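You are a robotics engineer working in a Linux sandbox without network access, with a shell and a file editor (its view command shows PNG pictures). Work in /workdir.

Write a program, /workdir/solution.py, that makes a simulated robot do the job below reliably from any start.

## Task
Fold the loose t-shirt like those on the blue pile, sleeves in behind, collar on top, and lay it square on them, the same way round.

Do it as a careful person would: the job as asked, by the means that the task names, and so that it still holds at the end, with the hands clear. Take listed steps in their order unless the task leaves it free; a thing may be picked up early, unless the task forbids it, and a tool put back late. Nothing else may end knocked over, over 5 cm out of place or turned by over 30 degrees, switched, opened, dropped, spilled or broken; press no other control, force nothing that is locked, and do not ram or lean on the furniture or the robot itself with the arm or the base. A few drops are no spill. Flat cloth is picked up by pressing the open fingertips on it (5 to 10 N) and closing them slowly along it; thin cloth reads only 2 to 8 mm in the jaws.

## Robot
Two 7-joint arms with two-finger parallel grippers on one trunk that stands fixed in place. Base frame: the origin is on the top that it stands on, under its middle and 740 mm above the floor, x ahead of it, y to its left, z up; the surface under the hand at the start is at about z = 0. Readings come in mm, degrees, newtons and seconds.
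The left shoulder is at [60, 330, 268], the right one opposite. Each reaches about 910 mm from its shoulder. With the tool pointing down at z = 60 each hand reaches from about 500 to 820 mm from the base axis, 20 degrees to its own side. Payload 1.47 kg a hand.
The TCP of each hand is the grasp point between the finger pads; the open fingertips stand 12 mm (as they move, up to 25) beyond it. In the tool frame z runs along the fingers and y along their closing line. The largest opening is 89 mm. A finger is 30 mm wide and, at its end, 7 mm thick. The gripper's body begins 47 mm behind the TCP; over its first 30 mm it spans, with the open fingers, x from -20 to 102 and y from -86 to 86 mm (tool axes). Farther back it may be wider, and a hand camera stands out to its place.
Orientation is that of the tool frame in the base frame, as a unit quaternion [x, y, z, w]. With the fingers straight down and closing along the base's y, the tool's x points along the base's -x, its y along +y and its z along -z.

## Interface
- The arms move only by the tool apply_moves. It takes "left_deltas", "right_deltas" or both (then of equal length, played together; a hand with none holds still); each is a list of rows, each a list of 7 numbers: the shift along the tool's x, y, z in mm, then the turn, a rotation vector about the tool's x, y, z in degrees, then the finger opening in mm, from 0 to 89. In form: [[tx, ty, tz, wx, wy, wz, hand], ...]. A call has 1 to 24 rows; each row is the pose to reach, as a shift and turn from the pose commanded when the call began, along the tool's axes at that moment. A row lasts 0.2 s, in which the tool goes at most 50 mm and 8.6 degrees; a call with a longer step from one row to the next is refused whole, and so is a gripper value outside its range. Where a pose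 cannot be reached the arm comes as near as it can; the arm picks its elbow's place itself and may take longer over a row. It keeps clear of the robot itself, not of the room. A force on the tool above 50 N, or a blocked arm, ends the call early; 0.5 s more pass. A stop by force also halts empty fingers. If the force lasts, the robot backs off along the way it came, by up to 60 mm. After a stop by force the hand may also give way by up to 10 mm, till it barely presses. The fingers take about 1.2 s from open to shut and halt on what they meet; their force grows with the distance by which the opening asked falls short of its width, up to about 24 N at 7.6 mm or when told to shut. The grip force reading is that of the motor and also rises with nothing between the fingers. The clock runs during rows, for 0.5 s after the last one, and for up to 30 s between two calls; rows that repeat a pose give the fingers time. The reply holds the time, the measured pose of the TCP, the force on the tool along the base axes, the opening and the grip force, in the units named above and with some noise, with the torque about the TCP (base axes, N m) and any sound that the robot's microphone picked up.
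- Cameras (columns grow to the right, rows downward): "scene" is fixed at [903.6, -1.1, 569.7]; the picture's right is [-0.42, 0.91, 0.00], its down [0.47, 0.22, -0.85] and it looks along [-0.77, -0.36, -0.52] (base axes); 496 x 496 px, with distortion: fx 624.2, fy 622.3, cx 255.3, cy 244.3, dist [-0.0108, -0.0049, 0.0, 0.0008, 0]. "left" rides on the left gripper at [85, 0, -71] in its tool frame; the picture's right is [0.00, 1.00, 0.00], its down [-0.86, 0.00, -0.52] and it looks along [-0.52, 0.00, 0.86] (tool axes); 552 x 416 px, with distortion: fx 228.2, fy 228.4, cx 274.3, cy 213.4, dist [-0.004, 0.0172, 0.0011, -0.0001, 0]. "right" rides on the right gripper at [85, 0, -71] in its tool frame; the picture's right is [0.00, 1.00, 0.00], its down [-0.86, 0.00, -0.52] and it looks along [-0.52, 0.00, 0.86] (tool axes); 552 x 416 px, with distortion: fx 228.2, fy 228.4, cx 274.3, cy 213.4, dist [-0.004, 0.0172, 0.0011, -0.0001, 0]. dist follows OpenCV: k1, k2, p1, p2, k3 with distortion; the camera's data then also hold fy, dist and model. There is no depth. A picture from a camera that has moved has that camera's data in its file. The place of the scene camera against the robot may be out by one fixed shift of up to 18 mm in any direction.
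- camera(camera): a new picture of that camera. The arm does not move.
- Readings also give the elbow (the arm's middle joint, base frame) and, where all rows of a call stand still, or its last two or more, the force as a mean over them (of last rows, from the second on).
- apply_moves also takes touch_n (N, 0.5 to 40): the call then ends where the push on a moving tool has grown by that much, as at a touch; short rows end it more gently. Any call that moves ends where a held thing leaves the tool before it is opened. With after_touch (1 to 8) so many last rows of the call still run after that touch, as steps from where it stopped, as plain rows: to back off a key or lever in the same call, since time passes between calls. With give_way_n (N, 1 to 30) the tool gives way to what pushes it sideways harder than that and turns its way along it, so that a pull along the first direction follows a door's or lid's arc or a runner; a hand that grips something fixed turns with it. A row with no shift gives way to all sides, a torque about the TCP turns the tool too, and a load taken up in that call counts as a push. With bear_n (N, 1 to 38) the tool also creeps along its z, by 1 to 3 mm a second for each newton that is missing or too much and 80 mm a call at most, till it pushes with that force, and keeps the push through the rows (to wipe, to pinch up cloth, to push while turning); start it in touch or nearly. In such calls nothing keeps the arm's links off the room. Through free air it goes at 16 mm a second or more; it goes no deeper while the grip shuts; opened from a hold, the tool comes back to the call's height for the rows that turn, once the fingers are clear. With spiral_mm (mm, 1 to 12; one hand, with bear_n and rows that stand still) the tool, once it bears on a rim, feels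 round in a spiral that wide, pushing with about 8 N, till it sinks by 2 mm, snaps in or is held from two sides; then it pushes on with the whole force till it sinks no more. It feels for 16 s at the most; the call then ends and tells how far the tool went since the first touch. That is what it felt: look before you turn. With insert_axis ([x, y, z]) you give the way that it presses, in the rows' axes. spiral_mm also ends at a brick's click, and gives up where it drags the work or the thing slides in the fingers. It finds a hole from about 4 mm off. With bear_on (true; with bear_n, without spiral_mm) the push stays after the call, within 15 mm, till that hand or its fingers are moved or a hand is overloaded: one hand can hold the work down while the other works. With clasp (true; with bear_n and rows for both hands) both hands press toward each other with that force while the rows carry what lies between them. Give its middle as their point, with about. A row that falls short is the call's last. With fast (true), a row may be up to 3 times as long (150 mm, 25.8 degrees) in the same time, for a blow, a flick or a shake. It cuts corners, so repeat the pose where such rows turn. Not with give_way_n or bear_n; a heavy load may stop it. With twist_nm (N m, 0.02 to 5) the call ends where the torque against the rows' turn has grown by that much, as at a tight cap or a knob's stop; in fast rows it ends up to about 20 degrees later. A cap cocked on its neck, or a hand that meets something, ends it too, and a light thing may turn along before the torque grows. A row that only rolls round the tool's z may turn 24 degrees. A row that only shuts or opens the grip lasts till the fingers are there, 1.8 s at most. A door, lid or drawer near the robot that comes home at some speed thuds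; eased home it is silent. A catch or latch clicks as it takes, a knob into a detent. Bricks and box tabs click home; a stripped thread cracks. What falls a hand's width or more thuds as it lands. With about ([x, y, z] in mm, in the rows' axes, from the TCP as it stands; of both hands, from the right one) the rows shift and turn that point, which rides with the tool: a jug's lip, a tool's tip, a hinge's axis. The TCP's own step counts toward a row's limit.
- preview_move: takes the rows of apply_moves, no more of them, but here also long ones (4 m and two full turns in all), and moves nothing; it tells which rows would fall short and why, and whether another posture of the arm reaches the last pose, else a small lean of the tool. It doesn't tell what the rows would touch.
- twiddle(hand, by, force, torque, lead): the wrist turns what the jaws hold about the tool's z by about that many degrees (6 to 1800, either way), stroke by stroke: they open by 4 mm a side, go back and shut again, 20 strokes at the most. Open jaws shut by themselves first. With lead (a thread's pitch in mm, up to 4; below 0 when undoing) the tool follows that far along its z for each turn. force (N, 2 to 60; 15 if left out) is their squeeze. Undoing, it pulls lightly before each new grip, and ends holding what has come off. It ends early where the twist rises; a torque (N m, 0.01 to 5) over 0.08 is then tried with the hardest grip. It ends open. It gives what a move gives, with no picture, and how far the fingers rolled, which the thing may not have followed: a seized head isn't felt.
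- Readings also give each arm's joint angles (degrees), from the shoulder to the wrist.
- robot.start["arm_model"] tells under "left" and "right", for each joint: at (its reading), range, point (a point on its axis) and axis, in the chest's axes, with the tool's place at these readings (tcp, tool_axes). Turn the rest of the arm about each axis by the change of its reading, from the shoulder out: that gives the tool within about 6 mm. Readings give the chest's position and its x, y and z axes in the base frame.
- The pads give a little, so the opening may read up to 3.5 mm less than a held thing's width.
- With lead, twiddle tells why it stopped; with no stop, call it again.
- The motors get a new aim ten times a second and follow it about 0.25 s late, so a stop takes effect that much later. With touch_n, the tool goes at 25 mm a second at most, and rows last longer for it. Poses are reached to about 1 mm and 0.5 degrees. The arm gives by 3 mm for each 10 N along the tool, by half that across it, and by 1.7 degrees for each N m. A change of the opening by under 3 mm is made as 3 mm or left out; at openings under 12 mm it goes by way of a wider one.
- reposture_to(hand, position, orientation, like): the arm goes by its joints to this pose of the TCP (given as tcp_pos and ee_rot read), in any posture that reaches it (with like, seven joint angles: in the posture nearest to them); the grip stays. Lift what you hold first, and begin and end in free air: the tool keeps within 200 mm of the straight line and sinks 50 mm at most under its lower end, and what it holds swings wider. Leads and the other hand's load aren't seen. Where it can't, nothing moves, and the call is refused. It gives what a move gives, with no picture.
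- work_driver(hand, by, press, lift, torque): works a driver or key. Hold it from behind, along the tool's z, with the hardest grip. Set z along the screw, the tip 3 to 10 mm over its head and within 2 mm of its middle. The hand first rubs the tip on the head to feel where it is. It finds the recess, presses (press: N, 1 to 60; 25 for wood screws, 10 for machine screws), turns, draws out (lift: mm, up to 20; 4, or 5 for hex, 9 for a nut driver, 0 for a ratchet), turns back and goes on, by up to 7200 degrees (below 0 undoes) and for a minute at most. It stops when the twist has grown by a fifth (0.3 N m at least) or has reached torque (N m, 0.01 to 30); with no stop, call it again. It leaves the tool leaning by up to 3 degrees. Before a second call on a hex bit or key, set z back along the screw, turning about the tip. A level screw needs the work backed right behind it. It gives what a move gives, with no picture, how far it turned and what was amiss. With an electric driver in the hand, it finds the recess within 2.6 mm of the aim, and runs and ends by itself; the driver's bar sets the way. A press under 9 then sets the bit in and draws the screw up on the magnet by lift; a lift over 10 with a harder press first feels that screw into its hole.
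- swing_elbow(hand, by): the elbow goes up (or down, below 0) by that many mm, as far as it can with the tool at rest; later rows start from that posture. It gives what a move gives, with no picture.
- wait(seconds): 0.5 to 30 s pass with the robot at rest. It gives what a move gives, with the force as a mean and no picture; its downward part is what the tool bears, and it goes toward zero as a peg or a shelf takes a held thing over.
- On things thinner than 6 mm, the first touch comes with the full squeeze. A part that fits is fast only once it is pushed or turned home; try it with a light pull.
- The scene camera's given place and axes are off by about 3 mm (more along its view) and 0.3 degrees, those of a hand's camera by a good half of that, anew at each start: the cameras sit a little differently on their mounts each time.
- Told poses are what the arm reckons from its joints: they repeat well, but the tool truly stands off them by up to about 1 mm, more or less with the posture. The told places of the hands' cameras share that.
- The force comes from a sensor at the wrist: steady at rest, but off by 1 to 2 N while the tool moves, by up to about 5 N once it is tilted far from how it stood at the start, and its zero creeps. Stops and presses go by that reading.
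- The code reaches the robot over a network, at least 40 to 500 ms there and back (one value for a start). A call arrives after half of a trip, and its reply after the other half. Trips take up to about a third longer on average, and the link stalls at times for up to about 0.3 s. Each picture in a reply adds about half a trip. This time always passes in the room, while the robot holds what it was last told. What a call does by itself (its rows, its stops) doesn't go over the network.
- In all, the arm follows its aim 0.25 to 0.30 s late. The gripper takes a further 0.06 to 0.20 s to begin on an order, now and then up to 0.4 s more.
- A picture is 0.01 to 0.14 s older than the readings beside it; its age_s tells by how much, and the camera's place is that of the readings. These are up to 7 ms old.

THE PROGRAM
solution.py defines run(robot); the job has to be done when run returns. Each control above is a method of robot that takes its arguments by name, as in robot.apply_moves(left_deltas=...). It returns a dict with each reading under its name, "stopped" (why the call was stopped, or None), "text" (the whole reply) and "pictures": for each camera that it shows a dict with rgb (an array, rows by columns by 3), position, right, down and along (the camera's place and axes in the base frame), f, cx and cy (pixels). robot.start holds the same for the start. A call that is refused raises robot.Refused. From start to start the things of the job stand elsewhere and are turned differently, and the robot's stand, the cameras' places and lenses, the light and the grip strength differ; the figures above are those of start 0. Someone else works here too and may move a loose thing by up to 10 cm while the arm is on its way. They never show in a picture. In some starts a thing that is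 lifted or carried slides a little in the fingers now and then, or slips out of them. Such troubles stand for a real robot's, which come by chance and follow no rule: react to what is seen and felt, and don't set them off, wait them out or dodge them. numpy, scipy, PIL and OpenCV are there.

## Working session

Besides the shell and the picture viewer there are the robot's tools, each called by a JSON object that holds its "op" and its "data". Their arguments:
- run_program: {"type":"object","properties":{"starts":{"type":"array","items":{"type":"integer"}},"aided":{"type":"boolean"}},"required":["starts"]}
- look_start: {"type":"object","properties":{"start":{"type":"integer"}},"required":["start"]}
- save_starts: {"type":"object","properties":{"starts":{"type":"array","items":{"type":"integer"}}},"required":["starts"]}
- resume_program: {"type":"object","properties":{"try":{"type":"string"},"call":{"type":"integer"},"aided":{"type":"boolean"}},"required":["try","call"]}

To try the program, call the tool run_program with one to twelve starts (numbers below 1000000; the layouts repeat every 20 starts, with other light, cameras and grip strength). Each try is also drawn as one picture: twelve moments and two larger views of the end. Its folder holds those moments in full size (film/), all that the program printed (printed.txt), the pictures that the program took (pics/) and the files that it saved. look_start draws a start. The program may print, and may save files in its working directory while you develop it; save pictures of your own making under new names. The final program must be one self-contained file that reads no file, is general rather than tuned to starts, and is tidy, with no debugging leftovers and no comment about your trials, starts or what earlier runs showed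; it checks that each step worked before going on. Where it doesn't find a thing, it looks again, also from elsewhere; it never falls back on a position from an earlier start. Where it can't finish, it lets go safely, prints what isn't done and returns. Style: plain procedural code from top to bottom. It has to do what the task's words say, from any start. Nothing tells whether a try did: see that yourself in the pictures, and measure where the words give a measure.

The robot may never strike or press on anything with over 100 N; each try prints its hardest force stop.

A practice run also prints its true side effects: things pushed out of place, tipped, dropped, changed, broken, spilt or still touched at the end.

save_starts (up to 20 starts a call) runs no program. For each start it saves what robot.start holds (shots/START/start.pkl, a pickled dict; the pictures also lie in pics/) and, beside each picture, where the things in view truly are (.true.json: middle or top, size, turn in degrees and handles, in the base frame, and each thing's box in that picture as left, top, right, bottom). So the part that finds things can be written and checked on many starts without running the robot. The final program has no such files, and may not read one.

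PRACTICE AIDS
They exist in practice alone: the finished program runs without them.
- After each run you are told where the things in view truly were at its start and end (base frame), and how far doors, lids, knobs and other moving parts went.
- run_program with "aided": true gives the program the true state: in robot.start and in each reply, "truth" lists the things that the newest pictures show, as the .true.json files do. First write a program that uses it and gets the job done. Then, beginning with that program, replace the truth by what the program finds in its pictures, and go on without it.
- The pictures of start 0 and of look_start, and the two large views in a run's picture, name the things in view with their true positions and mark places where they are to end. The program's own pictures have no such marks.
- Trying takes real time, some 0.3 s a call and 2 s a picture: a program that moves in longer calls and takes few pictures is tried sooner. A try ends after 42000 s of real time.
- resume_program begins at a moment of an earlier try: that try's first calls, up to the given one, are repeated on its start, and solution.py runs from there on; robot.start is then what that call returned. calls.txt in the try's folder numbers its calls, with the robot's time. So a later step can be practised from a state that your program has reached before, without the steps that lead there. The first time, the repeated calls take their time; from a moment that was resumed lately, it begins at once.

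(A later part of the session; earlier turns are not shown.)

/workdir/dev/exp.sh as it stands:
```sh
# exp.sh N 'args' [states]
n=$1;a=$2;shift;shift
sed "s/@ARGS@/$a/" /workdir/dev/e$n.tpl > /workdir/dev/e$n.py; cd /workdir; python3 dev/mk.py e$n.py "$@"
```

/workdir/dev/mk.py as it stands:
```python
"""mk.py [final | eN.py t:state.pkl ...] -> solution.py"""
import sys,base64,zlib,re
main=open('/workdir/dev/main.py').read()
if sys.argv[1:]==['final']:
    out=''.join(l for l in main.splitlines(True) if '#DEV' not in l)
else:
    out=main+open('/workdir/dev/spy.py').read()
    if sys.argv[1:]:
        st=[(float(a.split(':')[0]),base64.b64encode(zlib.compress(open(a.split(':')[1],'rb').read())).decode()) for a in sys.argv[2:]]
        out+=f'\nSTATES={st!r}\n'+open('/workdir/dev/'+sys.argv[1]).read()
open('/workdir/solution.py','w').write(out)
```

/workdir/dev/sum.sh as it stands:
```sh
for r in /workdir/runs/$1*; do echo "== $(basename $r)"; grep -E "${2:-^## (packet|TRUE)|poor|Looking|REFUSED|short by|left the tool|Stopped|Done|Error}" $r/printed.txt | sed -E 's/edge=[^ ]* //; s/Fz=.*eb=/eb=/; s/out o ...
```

{"op": "run_program", "data": {"starts": [141,145,150,158,155,152], "aided": true}}

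```text
start 141: the program ran to its end; ended at 55 s after 28 calls; force stops 0; side effects: none; picture: runs/059_start141/film.png
truly, at the start (base frame, mm): blue t-shirt middle [471.0, -428.0, 2.0], its own corners (two of the hem, then the upper outer ends) [[373.0, -696.0, 2.0], [185.0, -421.0, 2.0], [423.0, -155.0, 3.0], [707.0, -571.0, 3.0]], the middle of its top edge [638.0, -313.0, 2.0], 100% lying open; folded blue t-shirt middle [211.0, -67.0, 31.0], turned 113.0 degrees; folded blue t-shirt middle [202.0, -66.0, 10.0], turned 110.0 degrees
truly, at the end (base frame, mm): blue t-shirt middle [477.0, -423.0, 7.0], its own corners (two of the hem, then the upper outer ends) [[411.0, -641.0, 2.0], [243.0, -400.0, 2.0], [607.0, -393.0, 19.0], [549.0, -307.0, 8.0]], the middle of its top edge [639.0, -317.0, 2.0], 56% lying open
115
  4 take_posture  t=8.6 r (604,125,394.8) Fz=-0.1 w=88.7 gf=0.0 q=[-25, -10, 16, 98, 12, 84, -54] eb=-178  
## o=(589,-195) hd=34.5 fit=0.7 v=0..443 top=8.0 15:-162/161 65:-162/162 115:-163/162 165:-162/162 215:-162/162 265:-212/215 315:-243/246 365:-214/214 415:-115/113
  7 pinch         t=12.7 r (845,49,50.2) Fz=0.0 w=32.0 gf=0.0 q=[-25, 38, 4, 89, -3, 53, -24] eb=-113  
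  edge offset 5.5 bare 0
  9 pinch         t=14.1 r (849,45,9.0) Fz=-0.4 w=32.0 gf=0.0 q=[-26, 42, 4, 90, -3, 48, -24] eb=-110  
 10 pinch         t=15.5 r (850,46,2.4) Fz=1.3 w=32.0 gf=0.2 q=[-26, 43, 4, 90, -3, 47, -24] eb=-108 stopped in row 4 (right hand): the force on the tool changed by as muc 
 11 pinch         t=22.3 r (841,54,2.1) Fz=6.2 w=5.4 gf=3.9 q=[-24, 42, 4, 91, -4, 47, -23] eb=-105  
 12 fold_edge     t=25.4 r (643,110,10.2) Fz=-0.1 w=4.8 gf=2.7 q=[-22, 17, 15, 136, -18, 20, -60] eb=-127  
 13 let_go        t=29.4 r (607,95,69.9) Fz=-0.1 w=29.9 gf=0.1 q=[-27, 6, 22, 134, -3, 40, -71] eb=-147  
 14 take_posture  t=31.2 r (606,103,169.4) Fz=-0.4 w=88.4 gf=0.1 q=[-26, -3, 22, 126, 2, 57, -74] eb=-162  
 15 take_posture  t=32.6 r (603,126,395.0) Fz=0.0 w=88.4 gf=0.1 q=[-26, -10, 18, 98, 13, 84, -54] eb=-177  
## o=(594,-194) hd=34.5 fit=0.7 v=0..442 top=33.0 15:-162/99 65:-163/129 115:-163/86 165:-163/77 215:-163/79 265:-213/82 315:-244/86 365:-214/92 415:-113/90
 18 pinch         t=35.7 r (446,127,48.8) Fz=0.4 w=32.0 gf=0.1 q=[-17, -5, 35, 151, 5, 33, -53] eb=-156  
  edge offset 3.5 bare 0
 20 pinch         t=37.0 r (443,125,8.5) Fz=0.0 w=32.0 gf=0.0 q=[-18, 4, 34, 152, -4, 25, -46] eb=-137  
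 21 pinch         t=38.3 r (443,126,1.7) Fz=1.9 w=32.0 gf=0.0 q=[-18, 5, 33, 152, -7, 24, -44] eb=-133 stopped in row 3 (right hand): the force on the tool changed by as muc 
 22 pinch         t=45.2 r (456,131,1.7) Fz=5.4 w=4.4 gf=5.9 q=[-18, 7, 32, 150, -9, 24, -44] eb=-130  
 23 fold_edge     t=48.2 r (658,111,16.9) Fz=-0.2 w=4.4 gf=4.7 q=[-36, 31, 16, 113, 30, 55, -42] eb=-146  
 24 let_go        t=51.9 r (687,83,76.2) Fz=-0.3 w=29.9 gf=0.1 q=[-15, 14, 4, 121, -1, 44, -10] eb=-126  
 25 take_posture  t=53.1 r (667,94,170.4) Fz=-0.4 w=88.4 gf=0.0 q=[-13, 4, 5, 117, 0, 58, -9] eb=-148  
 26 take_posture  t=54.8 r (608,127,395.2) Fz=-0.5 w=88.4 gf=0.1 q=[-28, -9, 19, 97, 13, 84, -55] eb=-175  
## o=(594,-194) hd=34.6 fit=0.8 v=1..440 top=32.0 15:-92/95 65:-147/128 115:-112/85 165:-83/77 215:-84/79 265:-88/83 315:-91/87 365:-94/92 415:-96/90
RESULT at280 -89/84 max -96/92 ear 8/8

start 145: the program ran to its end; ended at 55 s after 28 calls; force stops 0; side effects: none; picture: runs/059_start145/film.png
truly, at the start (base frame, mm): blue t-shirt middle [449.0, -402.0, 2.0], its own corners (two of the hem, then the upper outer ends) [[387.0, -680.0, 2.0], [165.0, -432.0, 2.0], [366.0, -137.0, 3.0], [703.0, -513.0, 3.0]], the middle of its top edge [600.0, -266.0, 2.0], 100% lying open; folded blue t-shirt middle [208.0, -56.0, 31.0], turned 141.0 degrees; folded blue t-shirt middle [196.0, -63.0, 10.0], turned 138.0 degrees
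truly, at the end (base frame, mm): blue t-shirt middle [456.0, -397.0, 8.0], its own corners (two of the hem, then the upper outer ends) [[419.0, -621.0, 2.0], [222.0, -408.0, 2.0], [582.0, -357.0, 17.0], [548.0, -309.0, 16.0]], the middle of its top edge [601.0, -268.0, 2.0], 55% lying open
take_posture  t=9.1 r (589,125,395.2) Fz=0.6 w=88.9 gf=0.1 q=[-28, -13, 19, 101, 14, 84, -54] eb=-180  
## o=(583,-200) hd=41.5 fit=1.0 v=0..451 top=8.0 15:-164/166 65:-164/166 115:-164/165 165:-164/165 215:-165/165 265:-214/214 315:-245/245 365:-225/227 415:-131/132
  7 pinch         t=12.5 r (808,77,48.8) Fz=0.5 w=31.6 gf=0.0 q=[-26, 35, 9, 95, -7, 51, -25] eb=-115  
  edge offset 3.5 bare 0
  9 pinch         t=13.7 r (811,76,9.1) Fz=0.3 w=31.6 gf=0.0 q=[-26, 39, 8, 96, -8, 46, -25] eb=-109  
 10 pinch         t=15.2 r (812,77,2.2) Fz=1.4 w=31.6 gf=0.1 q=[-27, 40, 10, 96, -9, 45, -24] eb=-112 stopped in row 4 (right hand): the force on the tool changed by as muc 
 11 pinch         t=22.1 r (802,83,2.0) Fz=6.5 w=4.7 gf=6.0 q=[-26, 38, 10, 98, -9, 43, -22] eb=-110  
 12 fold_edge     t=25.2 r (601,115,10.8) Fz=0.7 w=4.7 gf=5.0 q=[-26, 13, 23, 142, -22, 17, -60] eb=-135  
 13 let_go        t=28.5 r (566,95,71.7) Fz=0.1 w=29.6 gf=0.1 q=[-31, 0, 31, 141, 0, 39, -76] eb=-154  
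 14 take_posture  t=29.8 r (571,102,169.1) Fz=-0.3 w=88.5 gf=0.0 q=[-30, -9, 28, 132, 6, 56, -81] eb=-168  
 15 take_posture  t=31.2 r (589,125,394.7) Fz=-0.3 w=88.5 gf=0.1 q=[-28, -13, 20, 101, 14, 84, -54] eb=-179  
## o=(588,-198) hd=41.7 fit=0.7 v=0..450 top=32.0 15:-164/101 65:-165/137 115:-165/96 165:-165/78 215:-165/80 265:-214/82 315:-246/87 365:-225/92 415:-131/97
 18 pinch         t=34.9 r (394,103,49.7) Fz=0.2 w=31.6 gf=0.1 q=[-12, -15, 38, 159, 17, 35, -63] eb=-184  
  edge offset -1.5 bare 0
 20 pinch         t=36.2 r (397,104,9.2) Fz=0.1 w=31.6 gf=0.0 q=[-17, -4, 41, 160, 7, 24, -55] eb=-153  
 21 pinch         t=37.7 r (398,105,2.3) Fz=2.0 w=31.6 gf=0.0 q=[-18, -2, 41, 160, 4, 22, -53] eb=-147 stopped in row 4 (right hand): the force on the tool changed by as muc 
 22 pinch         t=44.6 r (410,111,1.7) Fz=6.9 w=4.7 gf=4.8 q=[-19, 0, 40, 158, 0, 22, -53] eb=-144  
 23 fold_edge     t=47.7 r (618,114,15.3) Fz=-0.1 w=4.7 gf=4.6 q=[-33, 29, 16, 117, 29, 56, -46] eb=-137  
 24 let_go        t=51.4 r (649,90,76.7) Fz=0.0 w=29.6 gf=0.1 q=[-13, 10, 5, 127, -2, 43, -14] eb=-132  
 25 take_posture  t=52.6 r (635,99,169.6) Fz=-0.2 w=88.9 gf=0.2 q=[-12, 0, 6, 122, 0, 57, -13] eb=-157  
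 26 take_posture  t=54.3 r (593,126,395.8) Fz=-0.3 w=88.9 gf=0.0 q=[-28, -12, 19, 100, 13, 84, -54] eb=-179  
## o=(586,-196) hd=41.4 fit=1.1 v=2..446 top=32.0 15:-101/96 65:-141/138 115:-104/96 165:-84/80 215:-85/81 265:-87/83 315:-91/87 365:-95/91 415:-99/95
RESULT at280 -89/85 max -99/95 ear 10/11

start 150: the program ran to its end; ended at 55 s after 28 calls; force stops 0; side effects: none; picture: runs/059_start150/film.png
truly, at the start (base frame, mm): blue t-shirt middle [480.0, -423.0, 2.0], its own corners (two of the hem, then the upper outer ends) [[486.0, -709.0, 2.0], [212.0, -520.0, 2.0], [338.0, -186.0, 3.0], [753.0, -472.0, 3.0]], the middle of its top edge [595.0, -256.0, 2.0], 100% lying open; folded blue t-shirt middle [226.0, -66.0, 31.0], turned 140.0 degrees; folded blue t-shirt middle [213.0, -73.0, 10.0], turned 138.0 degrees
truly, at the end (base frame, mm): blue t-shirt middle [490.0, -420.0, 7.0], its own corners (two of the hem, then the upper outer ends) [[495.0, -655.0, 2.0], [260.0, -472.0, 2.0], [609.0, -354.0, 19.0], [527.0, -301.0, 13.0]], the middle of its top edge [595.0, -258.0, 2.0], 58% lying open

  4 take_posture  t=8.9 r (669,134,395.2) Fz=0.0 w=88.8 gf=0.2 q=[-28, 2, 18, 86, 9, 86, -55] eb=-158  
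## o=(684,-187) hd=55.0 fit=0.9 v=0..447 top=8.0 15:-163/163 65:-162/163 115:-163/163 165:-163/163 215:-164/163 265:-215/213 315:-245/245 365:-218/220 415:-122/122
  7 pinch         t=12.6 r (834,129,49.5) Fz=-0.2 w=31.6 gf=0.0 q=[-21, 44, 8, 79, -7, 58, -34] eb=-85  
  edge offset 2.0 bare 0
  9 pinch         t=14.5 r (837,133,8.0) Fz=-0.3 w=31.6 gf=0.1 q=[-20, 48, 7, 80, -7, 53, -34] eb=-80  
 10 pinch         t=15.9 r (838,132,1.4) Fz=1.4 w=31.6 gf=0.3 q=[-20, 49, 7, 79, -7, 52, -34] eb=-78 stopped in row 3 (right hand): the force on the tool changed by as muc 
 11 pinch         t=22.7 r (827,137,1.4) Fz=7.9 w=5.2 gf=4.2 q=[-20, 47, 7, 82, -7, 51, -33] eb=-78  
 12 fold_edge     t=25.7 r (630,122,10.2) Fz=0.3 w=4.8 gf=3.0 q=[-28, 17, 22, 138, -16, 18, -82] eb=-133  
 13 let_go        t=28.9 r (601,94,69.4) Fz=0.0 w=30.0 gf=0.1 q=[-30, 6, 27, 135, -4, 40, -91] eb=-149  
 14 take_posture  t=30.9 r (619,103,170.5) Fz=-0.1 w=88.8 gf=0.0 q=[-30, -2, 26, 124, 1, 57, -94] eb=-159  
 15 take_posture  t=32.5 r (670,134,396.5) Fz=0.5 w=88.8 gf=0.1 q=[-31, 2, 21, 85, 9, 86, -55] eb=-159  
## o=(686,-186) hd=55.1 fit=0.6 v=0..446 top=30.0 15:-162/112 65:-163/127 115:-164/89 165:-164/88 215:-164/88 265:-214/88 315:-246/94 365:-219/100 415:-121/101
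 18 pinch         t=35.7 r (431,60,47.5) Fz=-0.4 w=32.0 gf=0.0 q=[-14, -19, 31, 163, 17, 35, -85] eb=-193  
  edge offset 4.5 bare 0
 20 pinch         t=36.8 r (428,59,9.7) Fz=-0.1 w=32.0 gf=0.2 q=[-16, -10, 33, 165, 13, 24, -82] eb=-168  
 21 pinch         t=38.2 r (429,60,2.5) Fz=1.9 w=32.0 gf=0.0 q=[-17, -7, 34, 165, 12, 22, -81] eb=-162 stopped in row 4 (right hand): the force on the tool changed by as muc 
 22 pinch         t=45.0 r (440,70,2.2) Fz=5.8 w=4.0 gf=8.7 q=[-19, -4, 34, 162, 6, 22, -78] eb=-155  
 23 fold_edge     t=48.2 r (640,124,16.6) Fz=-0.2 w=4.0 gf=7.3 q=[-29, 36, 13, 103, 22, 66, -50] eb=-119  
 24 let_go        t=51.8 r (677,108,77.2) Fz=-0.3 w=30.0 gf=0.0 q=[-12, 15, 4, 120, -2, 44, -28] eb=-119  
 25 take_posture  t=53.0 r (676,115,169.8) Fz=0.2 w=88.4 gf=0.1 q=[-12, 8, 4, 113, -1, 59, -28] eb=-137  
 26 take_posture  t=54.4 r (672,136,395.7) Fz=0.2 w=88.4 gf=0.1 q=[-15, 2, 4, 85, 10, 86, -55] eb=-155  
## o=(685,-185) hd=55.0 fit=1.0 v=0..443 top=30.0 15:-68/110 65:-151/127 115:-124/89 165:-93/88 215:-80/89 265:-83/89 315:-88/94 365:-90/100 415:-93/100
RESULT at280 -85/91 max -93/103 ear 9/13

start 158: the program ran to its end; ended at 53 s after 28 calls; force stops 0; side effects: none; picture: runs/059_start158/film.png
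truly, at the start (base frame, mm): blue t-shirt middle [478.0, -394.0, 2.0], its own corners (two of the hem, then the upper outer ends) [[441.0, -677.0, 2.0], [198.0, -449.0, 2.0], [373.0, -138.0, 3.0], [740.0, -483.0, 3.0]], the middle of its top edge [617.0, -247.0, 2.0], 100% lying open; folded blue t-shirt middle [203.0, -83.0, 31.0], turned 156.0 degrees; folded blue t-shirt middle [192.0, -90.0, 10.0], turned 153.0 degrees
truly, at the end (base frame, mm): blue t-shirt middle [487.0, -388.0, 7.0], its own corners (two of the hem, then the upper outer ends) [[464.0, -616.0, 2.0], [253.0, -410.0, 2.0], [613.0, -331.0, 15.0], [547.0, -293.0, 19.0]], the middle of its top edge [618.0, -248.0, 2.0], 57% lying open
415:-114/115
  4 take_posture  t=8.2 r (622,159,395.2) Fz=0.1 w=88.7 gf=0.1 q=[-17, -3, 12, 91, 10, 84, -50] eb=-164  
## o=(625,-166) hd=47.0 fit=0.6 v=0..443 top=8.0 15:-162/161 65:-162/162 115:-163/162 165:-162/162 215:-163/162 265:-213/215 315:-245/246 365:-213/213 415:-114/113
  7 pinch         t=11.5 r (821,128,48.7) Fz=-0.1 w=32.0 gf=0.0 q=[-16, 41, 2, 85, -2, 54, -29] eb=-78  
  edge offset 6.5 bare 0
  9 pinch         t=12.8 r (826,124,8.9) Fz=-0.1 w=32.0 gf=0.1 q=[-17, 45, 2, 85, -1, 50, -30] eb=-74  
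 10 pinch         t=14.1 r (827,124,2.4) Fz=1.2 w=32.0 gf=0.6 q=[-17, 46, 2, 85, -1, 50, -30] eb=-74 stopped in row 3 (right hand): the force on the tool changed by as muc 
 11 pinch         t=20.9 r (816,131,2.2) Fz=6.8 w=6.1 gf=3.7 q=[-16, 44, 2, 87, -2, 48, -28] eb=-71  
 12 fold_edge     t=23.9 r (615,144,10.7) Fz=0.2 w=3.7 gf=27.9 q=[-15, 17, 14, 136, -15, 19, -69] eb=-114  
 13 let_go        t=27.1 r (582,120,70.1) Fz=-0.4 w=29.6 gf=0.0 q=[-19, 6, 20, 135, -3, 40, -79] eb=-140  
 14 take_posture  t=28.2 r (593,130,169.7) Fz=-0.1 w=88.7 gf=0.1 q=[-19, -2, 19, 124, 1, 57, -82] eb=-157  
 15 take_posture  t=29.7 r (622,159,395.0) Fz=0.2 w=88.7 gf=0.0 q=[-21, -3, 15, 91, 10, 84, -50] eb=-163  
## o=(630,-163) hd=47.4 fit=0.8 v=0..442 top=32.0 15:-162/100 65:-162/129 115:-163/87 165:-163/78 215:-164/81 265:-213/85 315:-245/91 365:-214/96 415:-112/96
 18 pinch         t=32.9 r (412,115,49.0) Fz=0.1 w=32.3 gf=0.0 q=[0, -9, 22, 156, 7, 33, -62] eb=-177  
  edge offset 5.0 bare 0
 20 pinch         t=34.0 r (410,112,9.5) Fz=0.3 w=32.3 gf=0.0 q=[-1, -2, 23, 157, 2, 24, -59] eb=-149  
 21 pinch         t=35.4 r (410,113,2.8) Fz=2.2 w=32.3 gf=0.0 q=[-1, 0, 23, 157, -1, 22, -56] eb=-143 stopped in row 4 (right hand): the force on the tool changed by as muc 
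 22 pinch         t=42.2 r (421,121,2.5) Fz=7.7 w=5.4 gf=4.3 q=[-2, 2, 22, 155, -2, 23, -57] eb=-136  
 23 fold_edge     t=45.2 r (625,148,14.7) Fz=1.6 w=3.7 gf=27.8 q=[-20, 33, 5, 108, 32, 62, -49] eb=-99  
 24 let_go        t=48.9 r (659,127,75.4) Fz=-0.3 w=29.6 gf=0.2 q=[1, 15, -6, 120, 2, 45, -20] eb=-104  
 25 take_posture  t=50.6 r (651,136,170.7) Fz=0.0 w=88.7 gf=0.0 q=[2, 7, -6, 114, 0, 59, -18] eb=-131  
 26 take_posture  t=52.0 r (626,161,395.1) Fz=-0.3 w=88.7 gf=0.0 q=[0, -2, -5, 90, 9, 84, -50] eb=-163  
## o=(629,-162) hd=47.2 fit=0.7 v=1..440 top=32.0 15:-73/98 65:-152/127 115:-123/87 165:-93/78 215:-82/82 265:-86/86 315:-91/91 365:-94/95 415:-97/95
RESULT at280 -88/87 max -98/98 ear 10/11

start 155: the program ran to its end; ended at 55 s after 28 calls; force stops 0; side effects: none; picture: runs/059_start155/film.png
truly, at the start (base frame, mm): blue t-shirt middle [492.0, -380.0, 2.0], its own corners (two of the hem, then the upper outer ends) [[487.0, -665.0, 2.0], [220.0, -466.0, 2.0], [357.0, -137.0, 3.0], [763.0, -438.0, 3.0]], the middle of its top edge [612.0, -217.0, 2.0], 100% lying open; folded blue t-shirt middle [196.0, -85.0, 31.0], turned 134.0 degrees; folded blue t-shirt middle [182.0, -86.0, 10.0], turned 131.0 degrees
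truly, at the end (base frame, mm): blue t-shirt middle [498.0, -370.0, 8.0], its own corners (two of the hem, then the upper outer ends) [[497.0, -604.0, 2.0], [265.0, -414.0, 2.0], [602.0, -288.0, 31.0], [533.0, -246.0, 8.0]], the middle of its top edge [613.0, -218.0, 2.0], 57% lying open
/114
  4 take_posture  t=8.4 r (638,173,394.7) Fz=-0.1 w=88.8 gf=0.0 q=[-20, 2, 16, 86, 8, 84, -49] eb=-153  
## o=(650,-149) hd=53.5 fit=0.7 v=0..443 top=8.0 15:-162/162 65:-162/162 115:-162/162 165:-163/162 215:-162/162 265:-213/213 315:-244/245 365:-214/213 415:-113/112
  7 pinch         t=12.1 r (810,163,50.3) Fz=-0.1 w=32.3 gf=0.0 q=[-16, 43, 6, 81, -5, 57, -30] eb=-71  
  edge offset 4.0 bare 0
  9 pinch         t=13.2 r (815,163,10.3) Fz=0.5 w=32.3 gf=0.1 q=[-16, 47, 6, 81, -5, 52, -30] eb=-64  
 10 pinch         t=14.6 r (814,162,2.5) Fz=1.3 w=32.3 gf=0.2 q=[-16, 48, 5, 81, -5, 51, -30] eb=-63 stopped in row 4 (right hand): the force on the tool changed by as muc 
 11 pinch         t=21.4 r (804,168,1.6) Fz=7.1 w=5.6 gf=3.5 q=[-15, 47, 6, 83, -5, 50, -29] eb=-62  
 12 fold_edge     t=25.1 r (605,159,10.1) Fz=0.9 w=5.1 gf=3.4 q=[-19, 18, 19, 136, -17, 18, -73] eb=-116  
 13 let_go        t=28.3 r (576,132,70.0) Fz=-0.2 w=30.4 gf=0.0 q=[-23, 7, 25, 134, -4, 40, -83] eb=-140  
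 14 take_posture  t=29.5 r (592,142,169.4) Fz=-0.3 w=88.3 gf=0.0 q=[-23, 0, 24, 123, 0, 57, -86] eb=-153  
 15 take_posture  t=31.0 r (640,173,394.3) Fz=-0.5 w=88.3 gf=0.0 q=[-24, 2, 20, 86, 8, 84, -49] eb=-153  
## o=(654,-146) hd=53.7 fit=0.7 v=0..443 top=32.0 15:-162/102 65:-162/125 115:-163/83 165:-163/77 215:-163/79 265:-214/82 315:-244/87 365:-214/93 415:-112/90
 18 pinch         t=34.2 r (405,108,49.9) Fz=0.1 w=32.0 gf=0.0 q=[-10, -13, 33, 157, 13, 34, -72] eb=-180  
  edge offset 1.5 bare 0
 20 pinch         t=35.5 r (406,106,8.7) Fz=0.0 w=32.0 gf=0.0 q=[-13, -3, 35, 159, 5, 24, -67] eb=-151  
 21 pinch         t=36.7 r (406,107,2.5) Fz=1.9 w=32.0 gf=0.0 q=[-13, -1, 35, 159, 2, 22, -64] eb=-146 stopped in row 3 (right hand): the force on the tool changed by as muc 
 22 pinch         t=43.5 r (416,115,2.0) Fz=7.1 w=6.1 gf=2.9 q=[-14, 1, 34, 156, -1, 23, -64] eb=-141  
 23 fold_edge     t=47.3 r (615,163,16.8) Fz=0.0 w=3.5 gf=24.9 q=[-26, 35, 15, 105, 24, 62, -46] eb=-109  
 24 let_go        t=50.9 r (652,146,77.4) Fz=-0.2 w=30.4 gf=0.0 q=[-8, 16, 5, 119, -2, 45, -21] eb=-108  
 25 take_posture  t=52.2 r (649,153,170.0) Fz=0.0 w=88.8 gf=0.1 q=[-7, 9, 5, 112, -1, 59, -21] eb=-128  
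 26 take_posture  t=54.3 r (642,177,394.1) Fz=-0.2 w=88.8 gf=0.1 q=[-10, 3, 6, 85, 9, 84, -50] eb=-148  
## o=(653,-146) hd=53.5 fit=1.0 v=-0..441 top=34.0 15:-33/98 65:-157/123 115:-141/83 165:-113/78 215:-82/81 265:-84/84 315:-89/88 365:-93/92 415:-96/90
RESULT at280 -86/84 max -97/92 ear 11/8

start 152: the program ran to its end; ended at 58 s after 28 calls; force stops 0; side effects: none; picture: runs/059_start152/film.png
truly, at the start (base frame, mm): blue t-shirt middle [469.0, -439.0, 2.0], its own corners (two of the hem, then the upper outer ends) [[390.0, -713.0, 2.0], [184.0, -452.0, 2.0], [402.0, -170.0, 3.0], [715.0, -566.0, 3.0]], the middle of its top edge [628.0, -313.0, 2.0], 100% lying open; folded blue t-shirt middle [244.0, -24.0, 31.0], turned 142.0 degrees; folded blue t-shirt middle [233.0, -33.0, 10.0], turned 140.0 degrees
truly, at the end (base frame, mm): blue t-shirt middle [477.0, -434.0, 7.0], its own corners (two of the hem, then the upper outer ends) [[421.0, -659.0, 2.0], [239.0, -425.0, 2.0], [609.0, -396.0, 15.0], [543.0, -327.0, 15.0]], the middle of its top edge [628.0, -314.0, 2.0], 57% lying open
3/113
  4 take_posture  t=9.1 r (624,121,395.1) Fz=0.2 w=88.9 gf=0.1 q=[-30, -8, 19, 96, 12, 85, -56] eb=-172  
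## o=(614,-202) hd=38.1 fit=0.6 v=-0..442 top=8.0 15:-161/162 65:-161/162 115:-162/162 165:-162/163 215:-163/162 265:-215/216 315:-247/248 365:-212/213 415:-110/112
  7 pinch         t=13.5 r (852,56,49.5) Fz=0.1 w=32.0 gf=0.0 q=[-29, 40, 9, 86, -7, 55, -25] eb=-119  
  edge offset 5.5 bare 0
  9 pinch         t=15.7 r (858,54,7.9) Fz=0.0 w=32.0 gf=0.0 q=[-29, 45, 8, 85, -8, 51, -25] eb=-115  
 10 pinch         t=17.1 r (859,54,2.7) Fz=1.8 w=32.0 gf=0.1 q=[-29, 45, 8, 86, -8, 49, -25] eb=-115 stopped in row 3 (right hand): the force on the tool changed by as muc 
 11 pinch         t=24.0 r (850,62,2.5) Fz=7.2 w=6.1 gf=2.2 q=[-28, 45, 8, 86, -8, 49, -24] eb=-111  
 12 fold_edge     t=27.1 r (649,107,10.4) Fz=0.7 w=5.8 gf=2.1 q=[-28, 17, 20, 136, -22, 19, -61] eb=-134  
 13 let_go        t=30.4 r (613,88,70.5) Fz=0.2 w=29.5 gf=0.0 q=[-33, 6, 28, 134, -5, 40, -74] eb=-151  
 14 take_posture  t=31.7 r (616,96,169.6) Fz=0.3 w=88.6 gf=0.1 q=[-33, -3, 28, 126, 2, 57, -79] eb=-161  
 15 take_posture  t=33.2 r (624,121,394.9) Fz=0.0 w=88.6 gf=0.1 q=[-34, -8, 23, 96, 13, 85, -56] eb=-170  
## o=(617,-200) hd=38.2 fit=0.7 v=-0..441 top=32.0 15:-160/104 65:-162/128 115:-163/88 165:-163/79 215:-163/82 265:-216/84 315:-247/90 365:-212/95 415:-110/94
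 18 pinch         t=36.8 r (444,107,49.6) Fz=0.2 w=32.4 gf=0.0 q=[-19, -9, 36, 154, 10, 34, -63] eb=-165  
  edge offset 6.0 bare 0
 20 pinch         t=38.2 r (443,104,9.7) Fz=0.4 w=32.4 gf=0.1 q=[-21, 0, 36, 156, 1, 25, -57] eb=-146  
 21 pinch         t=39.6 r (441,105,2.7) Fz=1.6 w=32.4 gf=0.4 q=[-21, 2, 36, 156, -1, 23, -54] eb=-142 stopped in row 4 (right hand): the force on the tool changed by as muc 
 22 pinch         t=46.6 r (455,111,2.2) Fz=8.5 w=6.1 gf=2.6 q=[-21, 4, 35, 154, -6, 23, -52] eb=-139  
 23 fold_edge     t=50.0 r (662,105,16.4) Fz=0.2 w=3.6 gf=19.2 q=[-36, 33, 16, 110, 27, 58, -44] eb=-146  
 24 let_go        t=53.7 r (692,78,76.0) Fz=0.1 w=29.5 gf=0.0 q=[-16, 15, 4, 121, -2, 45, -15] eb=-127  
 25 take_posture  t=55.0 r (675,90,170.5) Fz=-0.1 w=88.9 gf=0.1 q=[-15, 6, 5, 116, -1, 59, -14] eb=-146  
 26 take_posture  t=56.9 r (626,124,394.9) Fz=0.2 w=88.9 gf=0.0 q=[-28, -7, 18, 95, 12, 85, -56] eb=-171  
## o=(617,-198) hd=38.1 fit=0.8 v=0..437 top=31.0 15:-88/101 65:-146/127 115:-112/88 165:-82/80 215:-84/84 265:-88/86 315:-92/90 365:-96/95 415:-98/94
RESULT at280 -89/88 max -100/96 ear 11/8
```

```bash
cd /workdir && sh dev/sum.sh 059 "RESULT|Looking|Error" | paste - - ; sh dev/exp.sh 25 0.5,0.5,17,0
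```

```text
== 059_start141	RESULT at280 -89/84 max -96/92 ear 8/8
== 059_start145	RESULT at280 -89/85 max -99/95 ear 10/11
== 059_start150	RESULT at280 -85/91 max -93/103 ear 9/13
== 059_start152	RESULT at280 -89/88 max -100/96 ear 11/8
== 059_start155	RESULT at280 -86/84 max -97/92 ear 11/8
== 059_start158	RESULT at280 -88/87 max -98/98 ear 10/11
```

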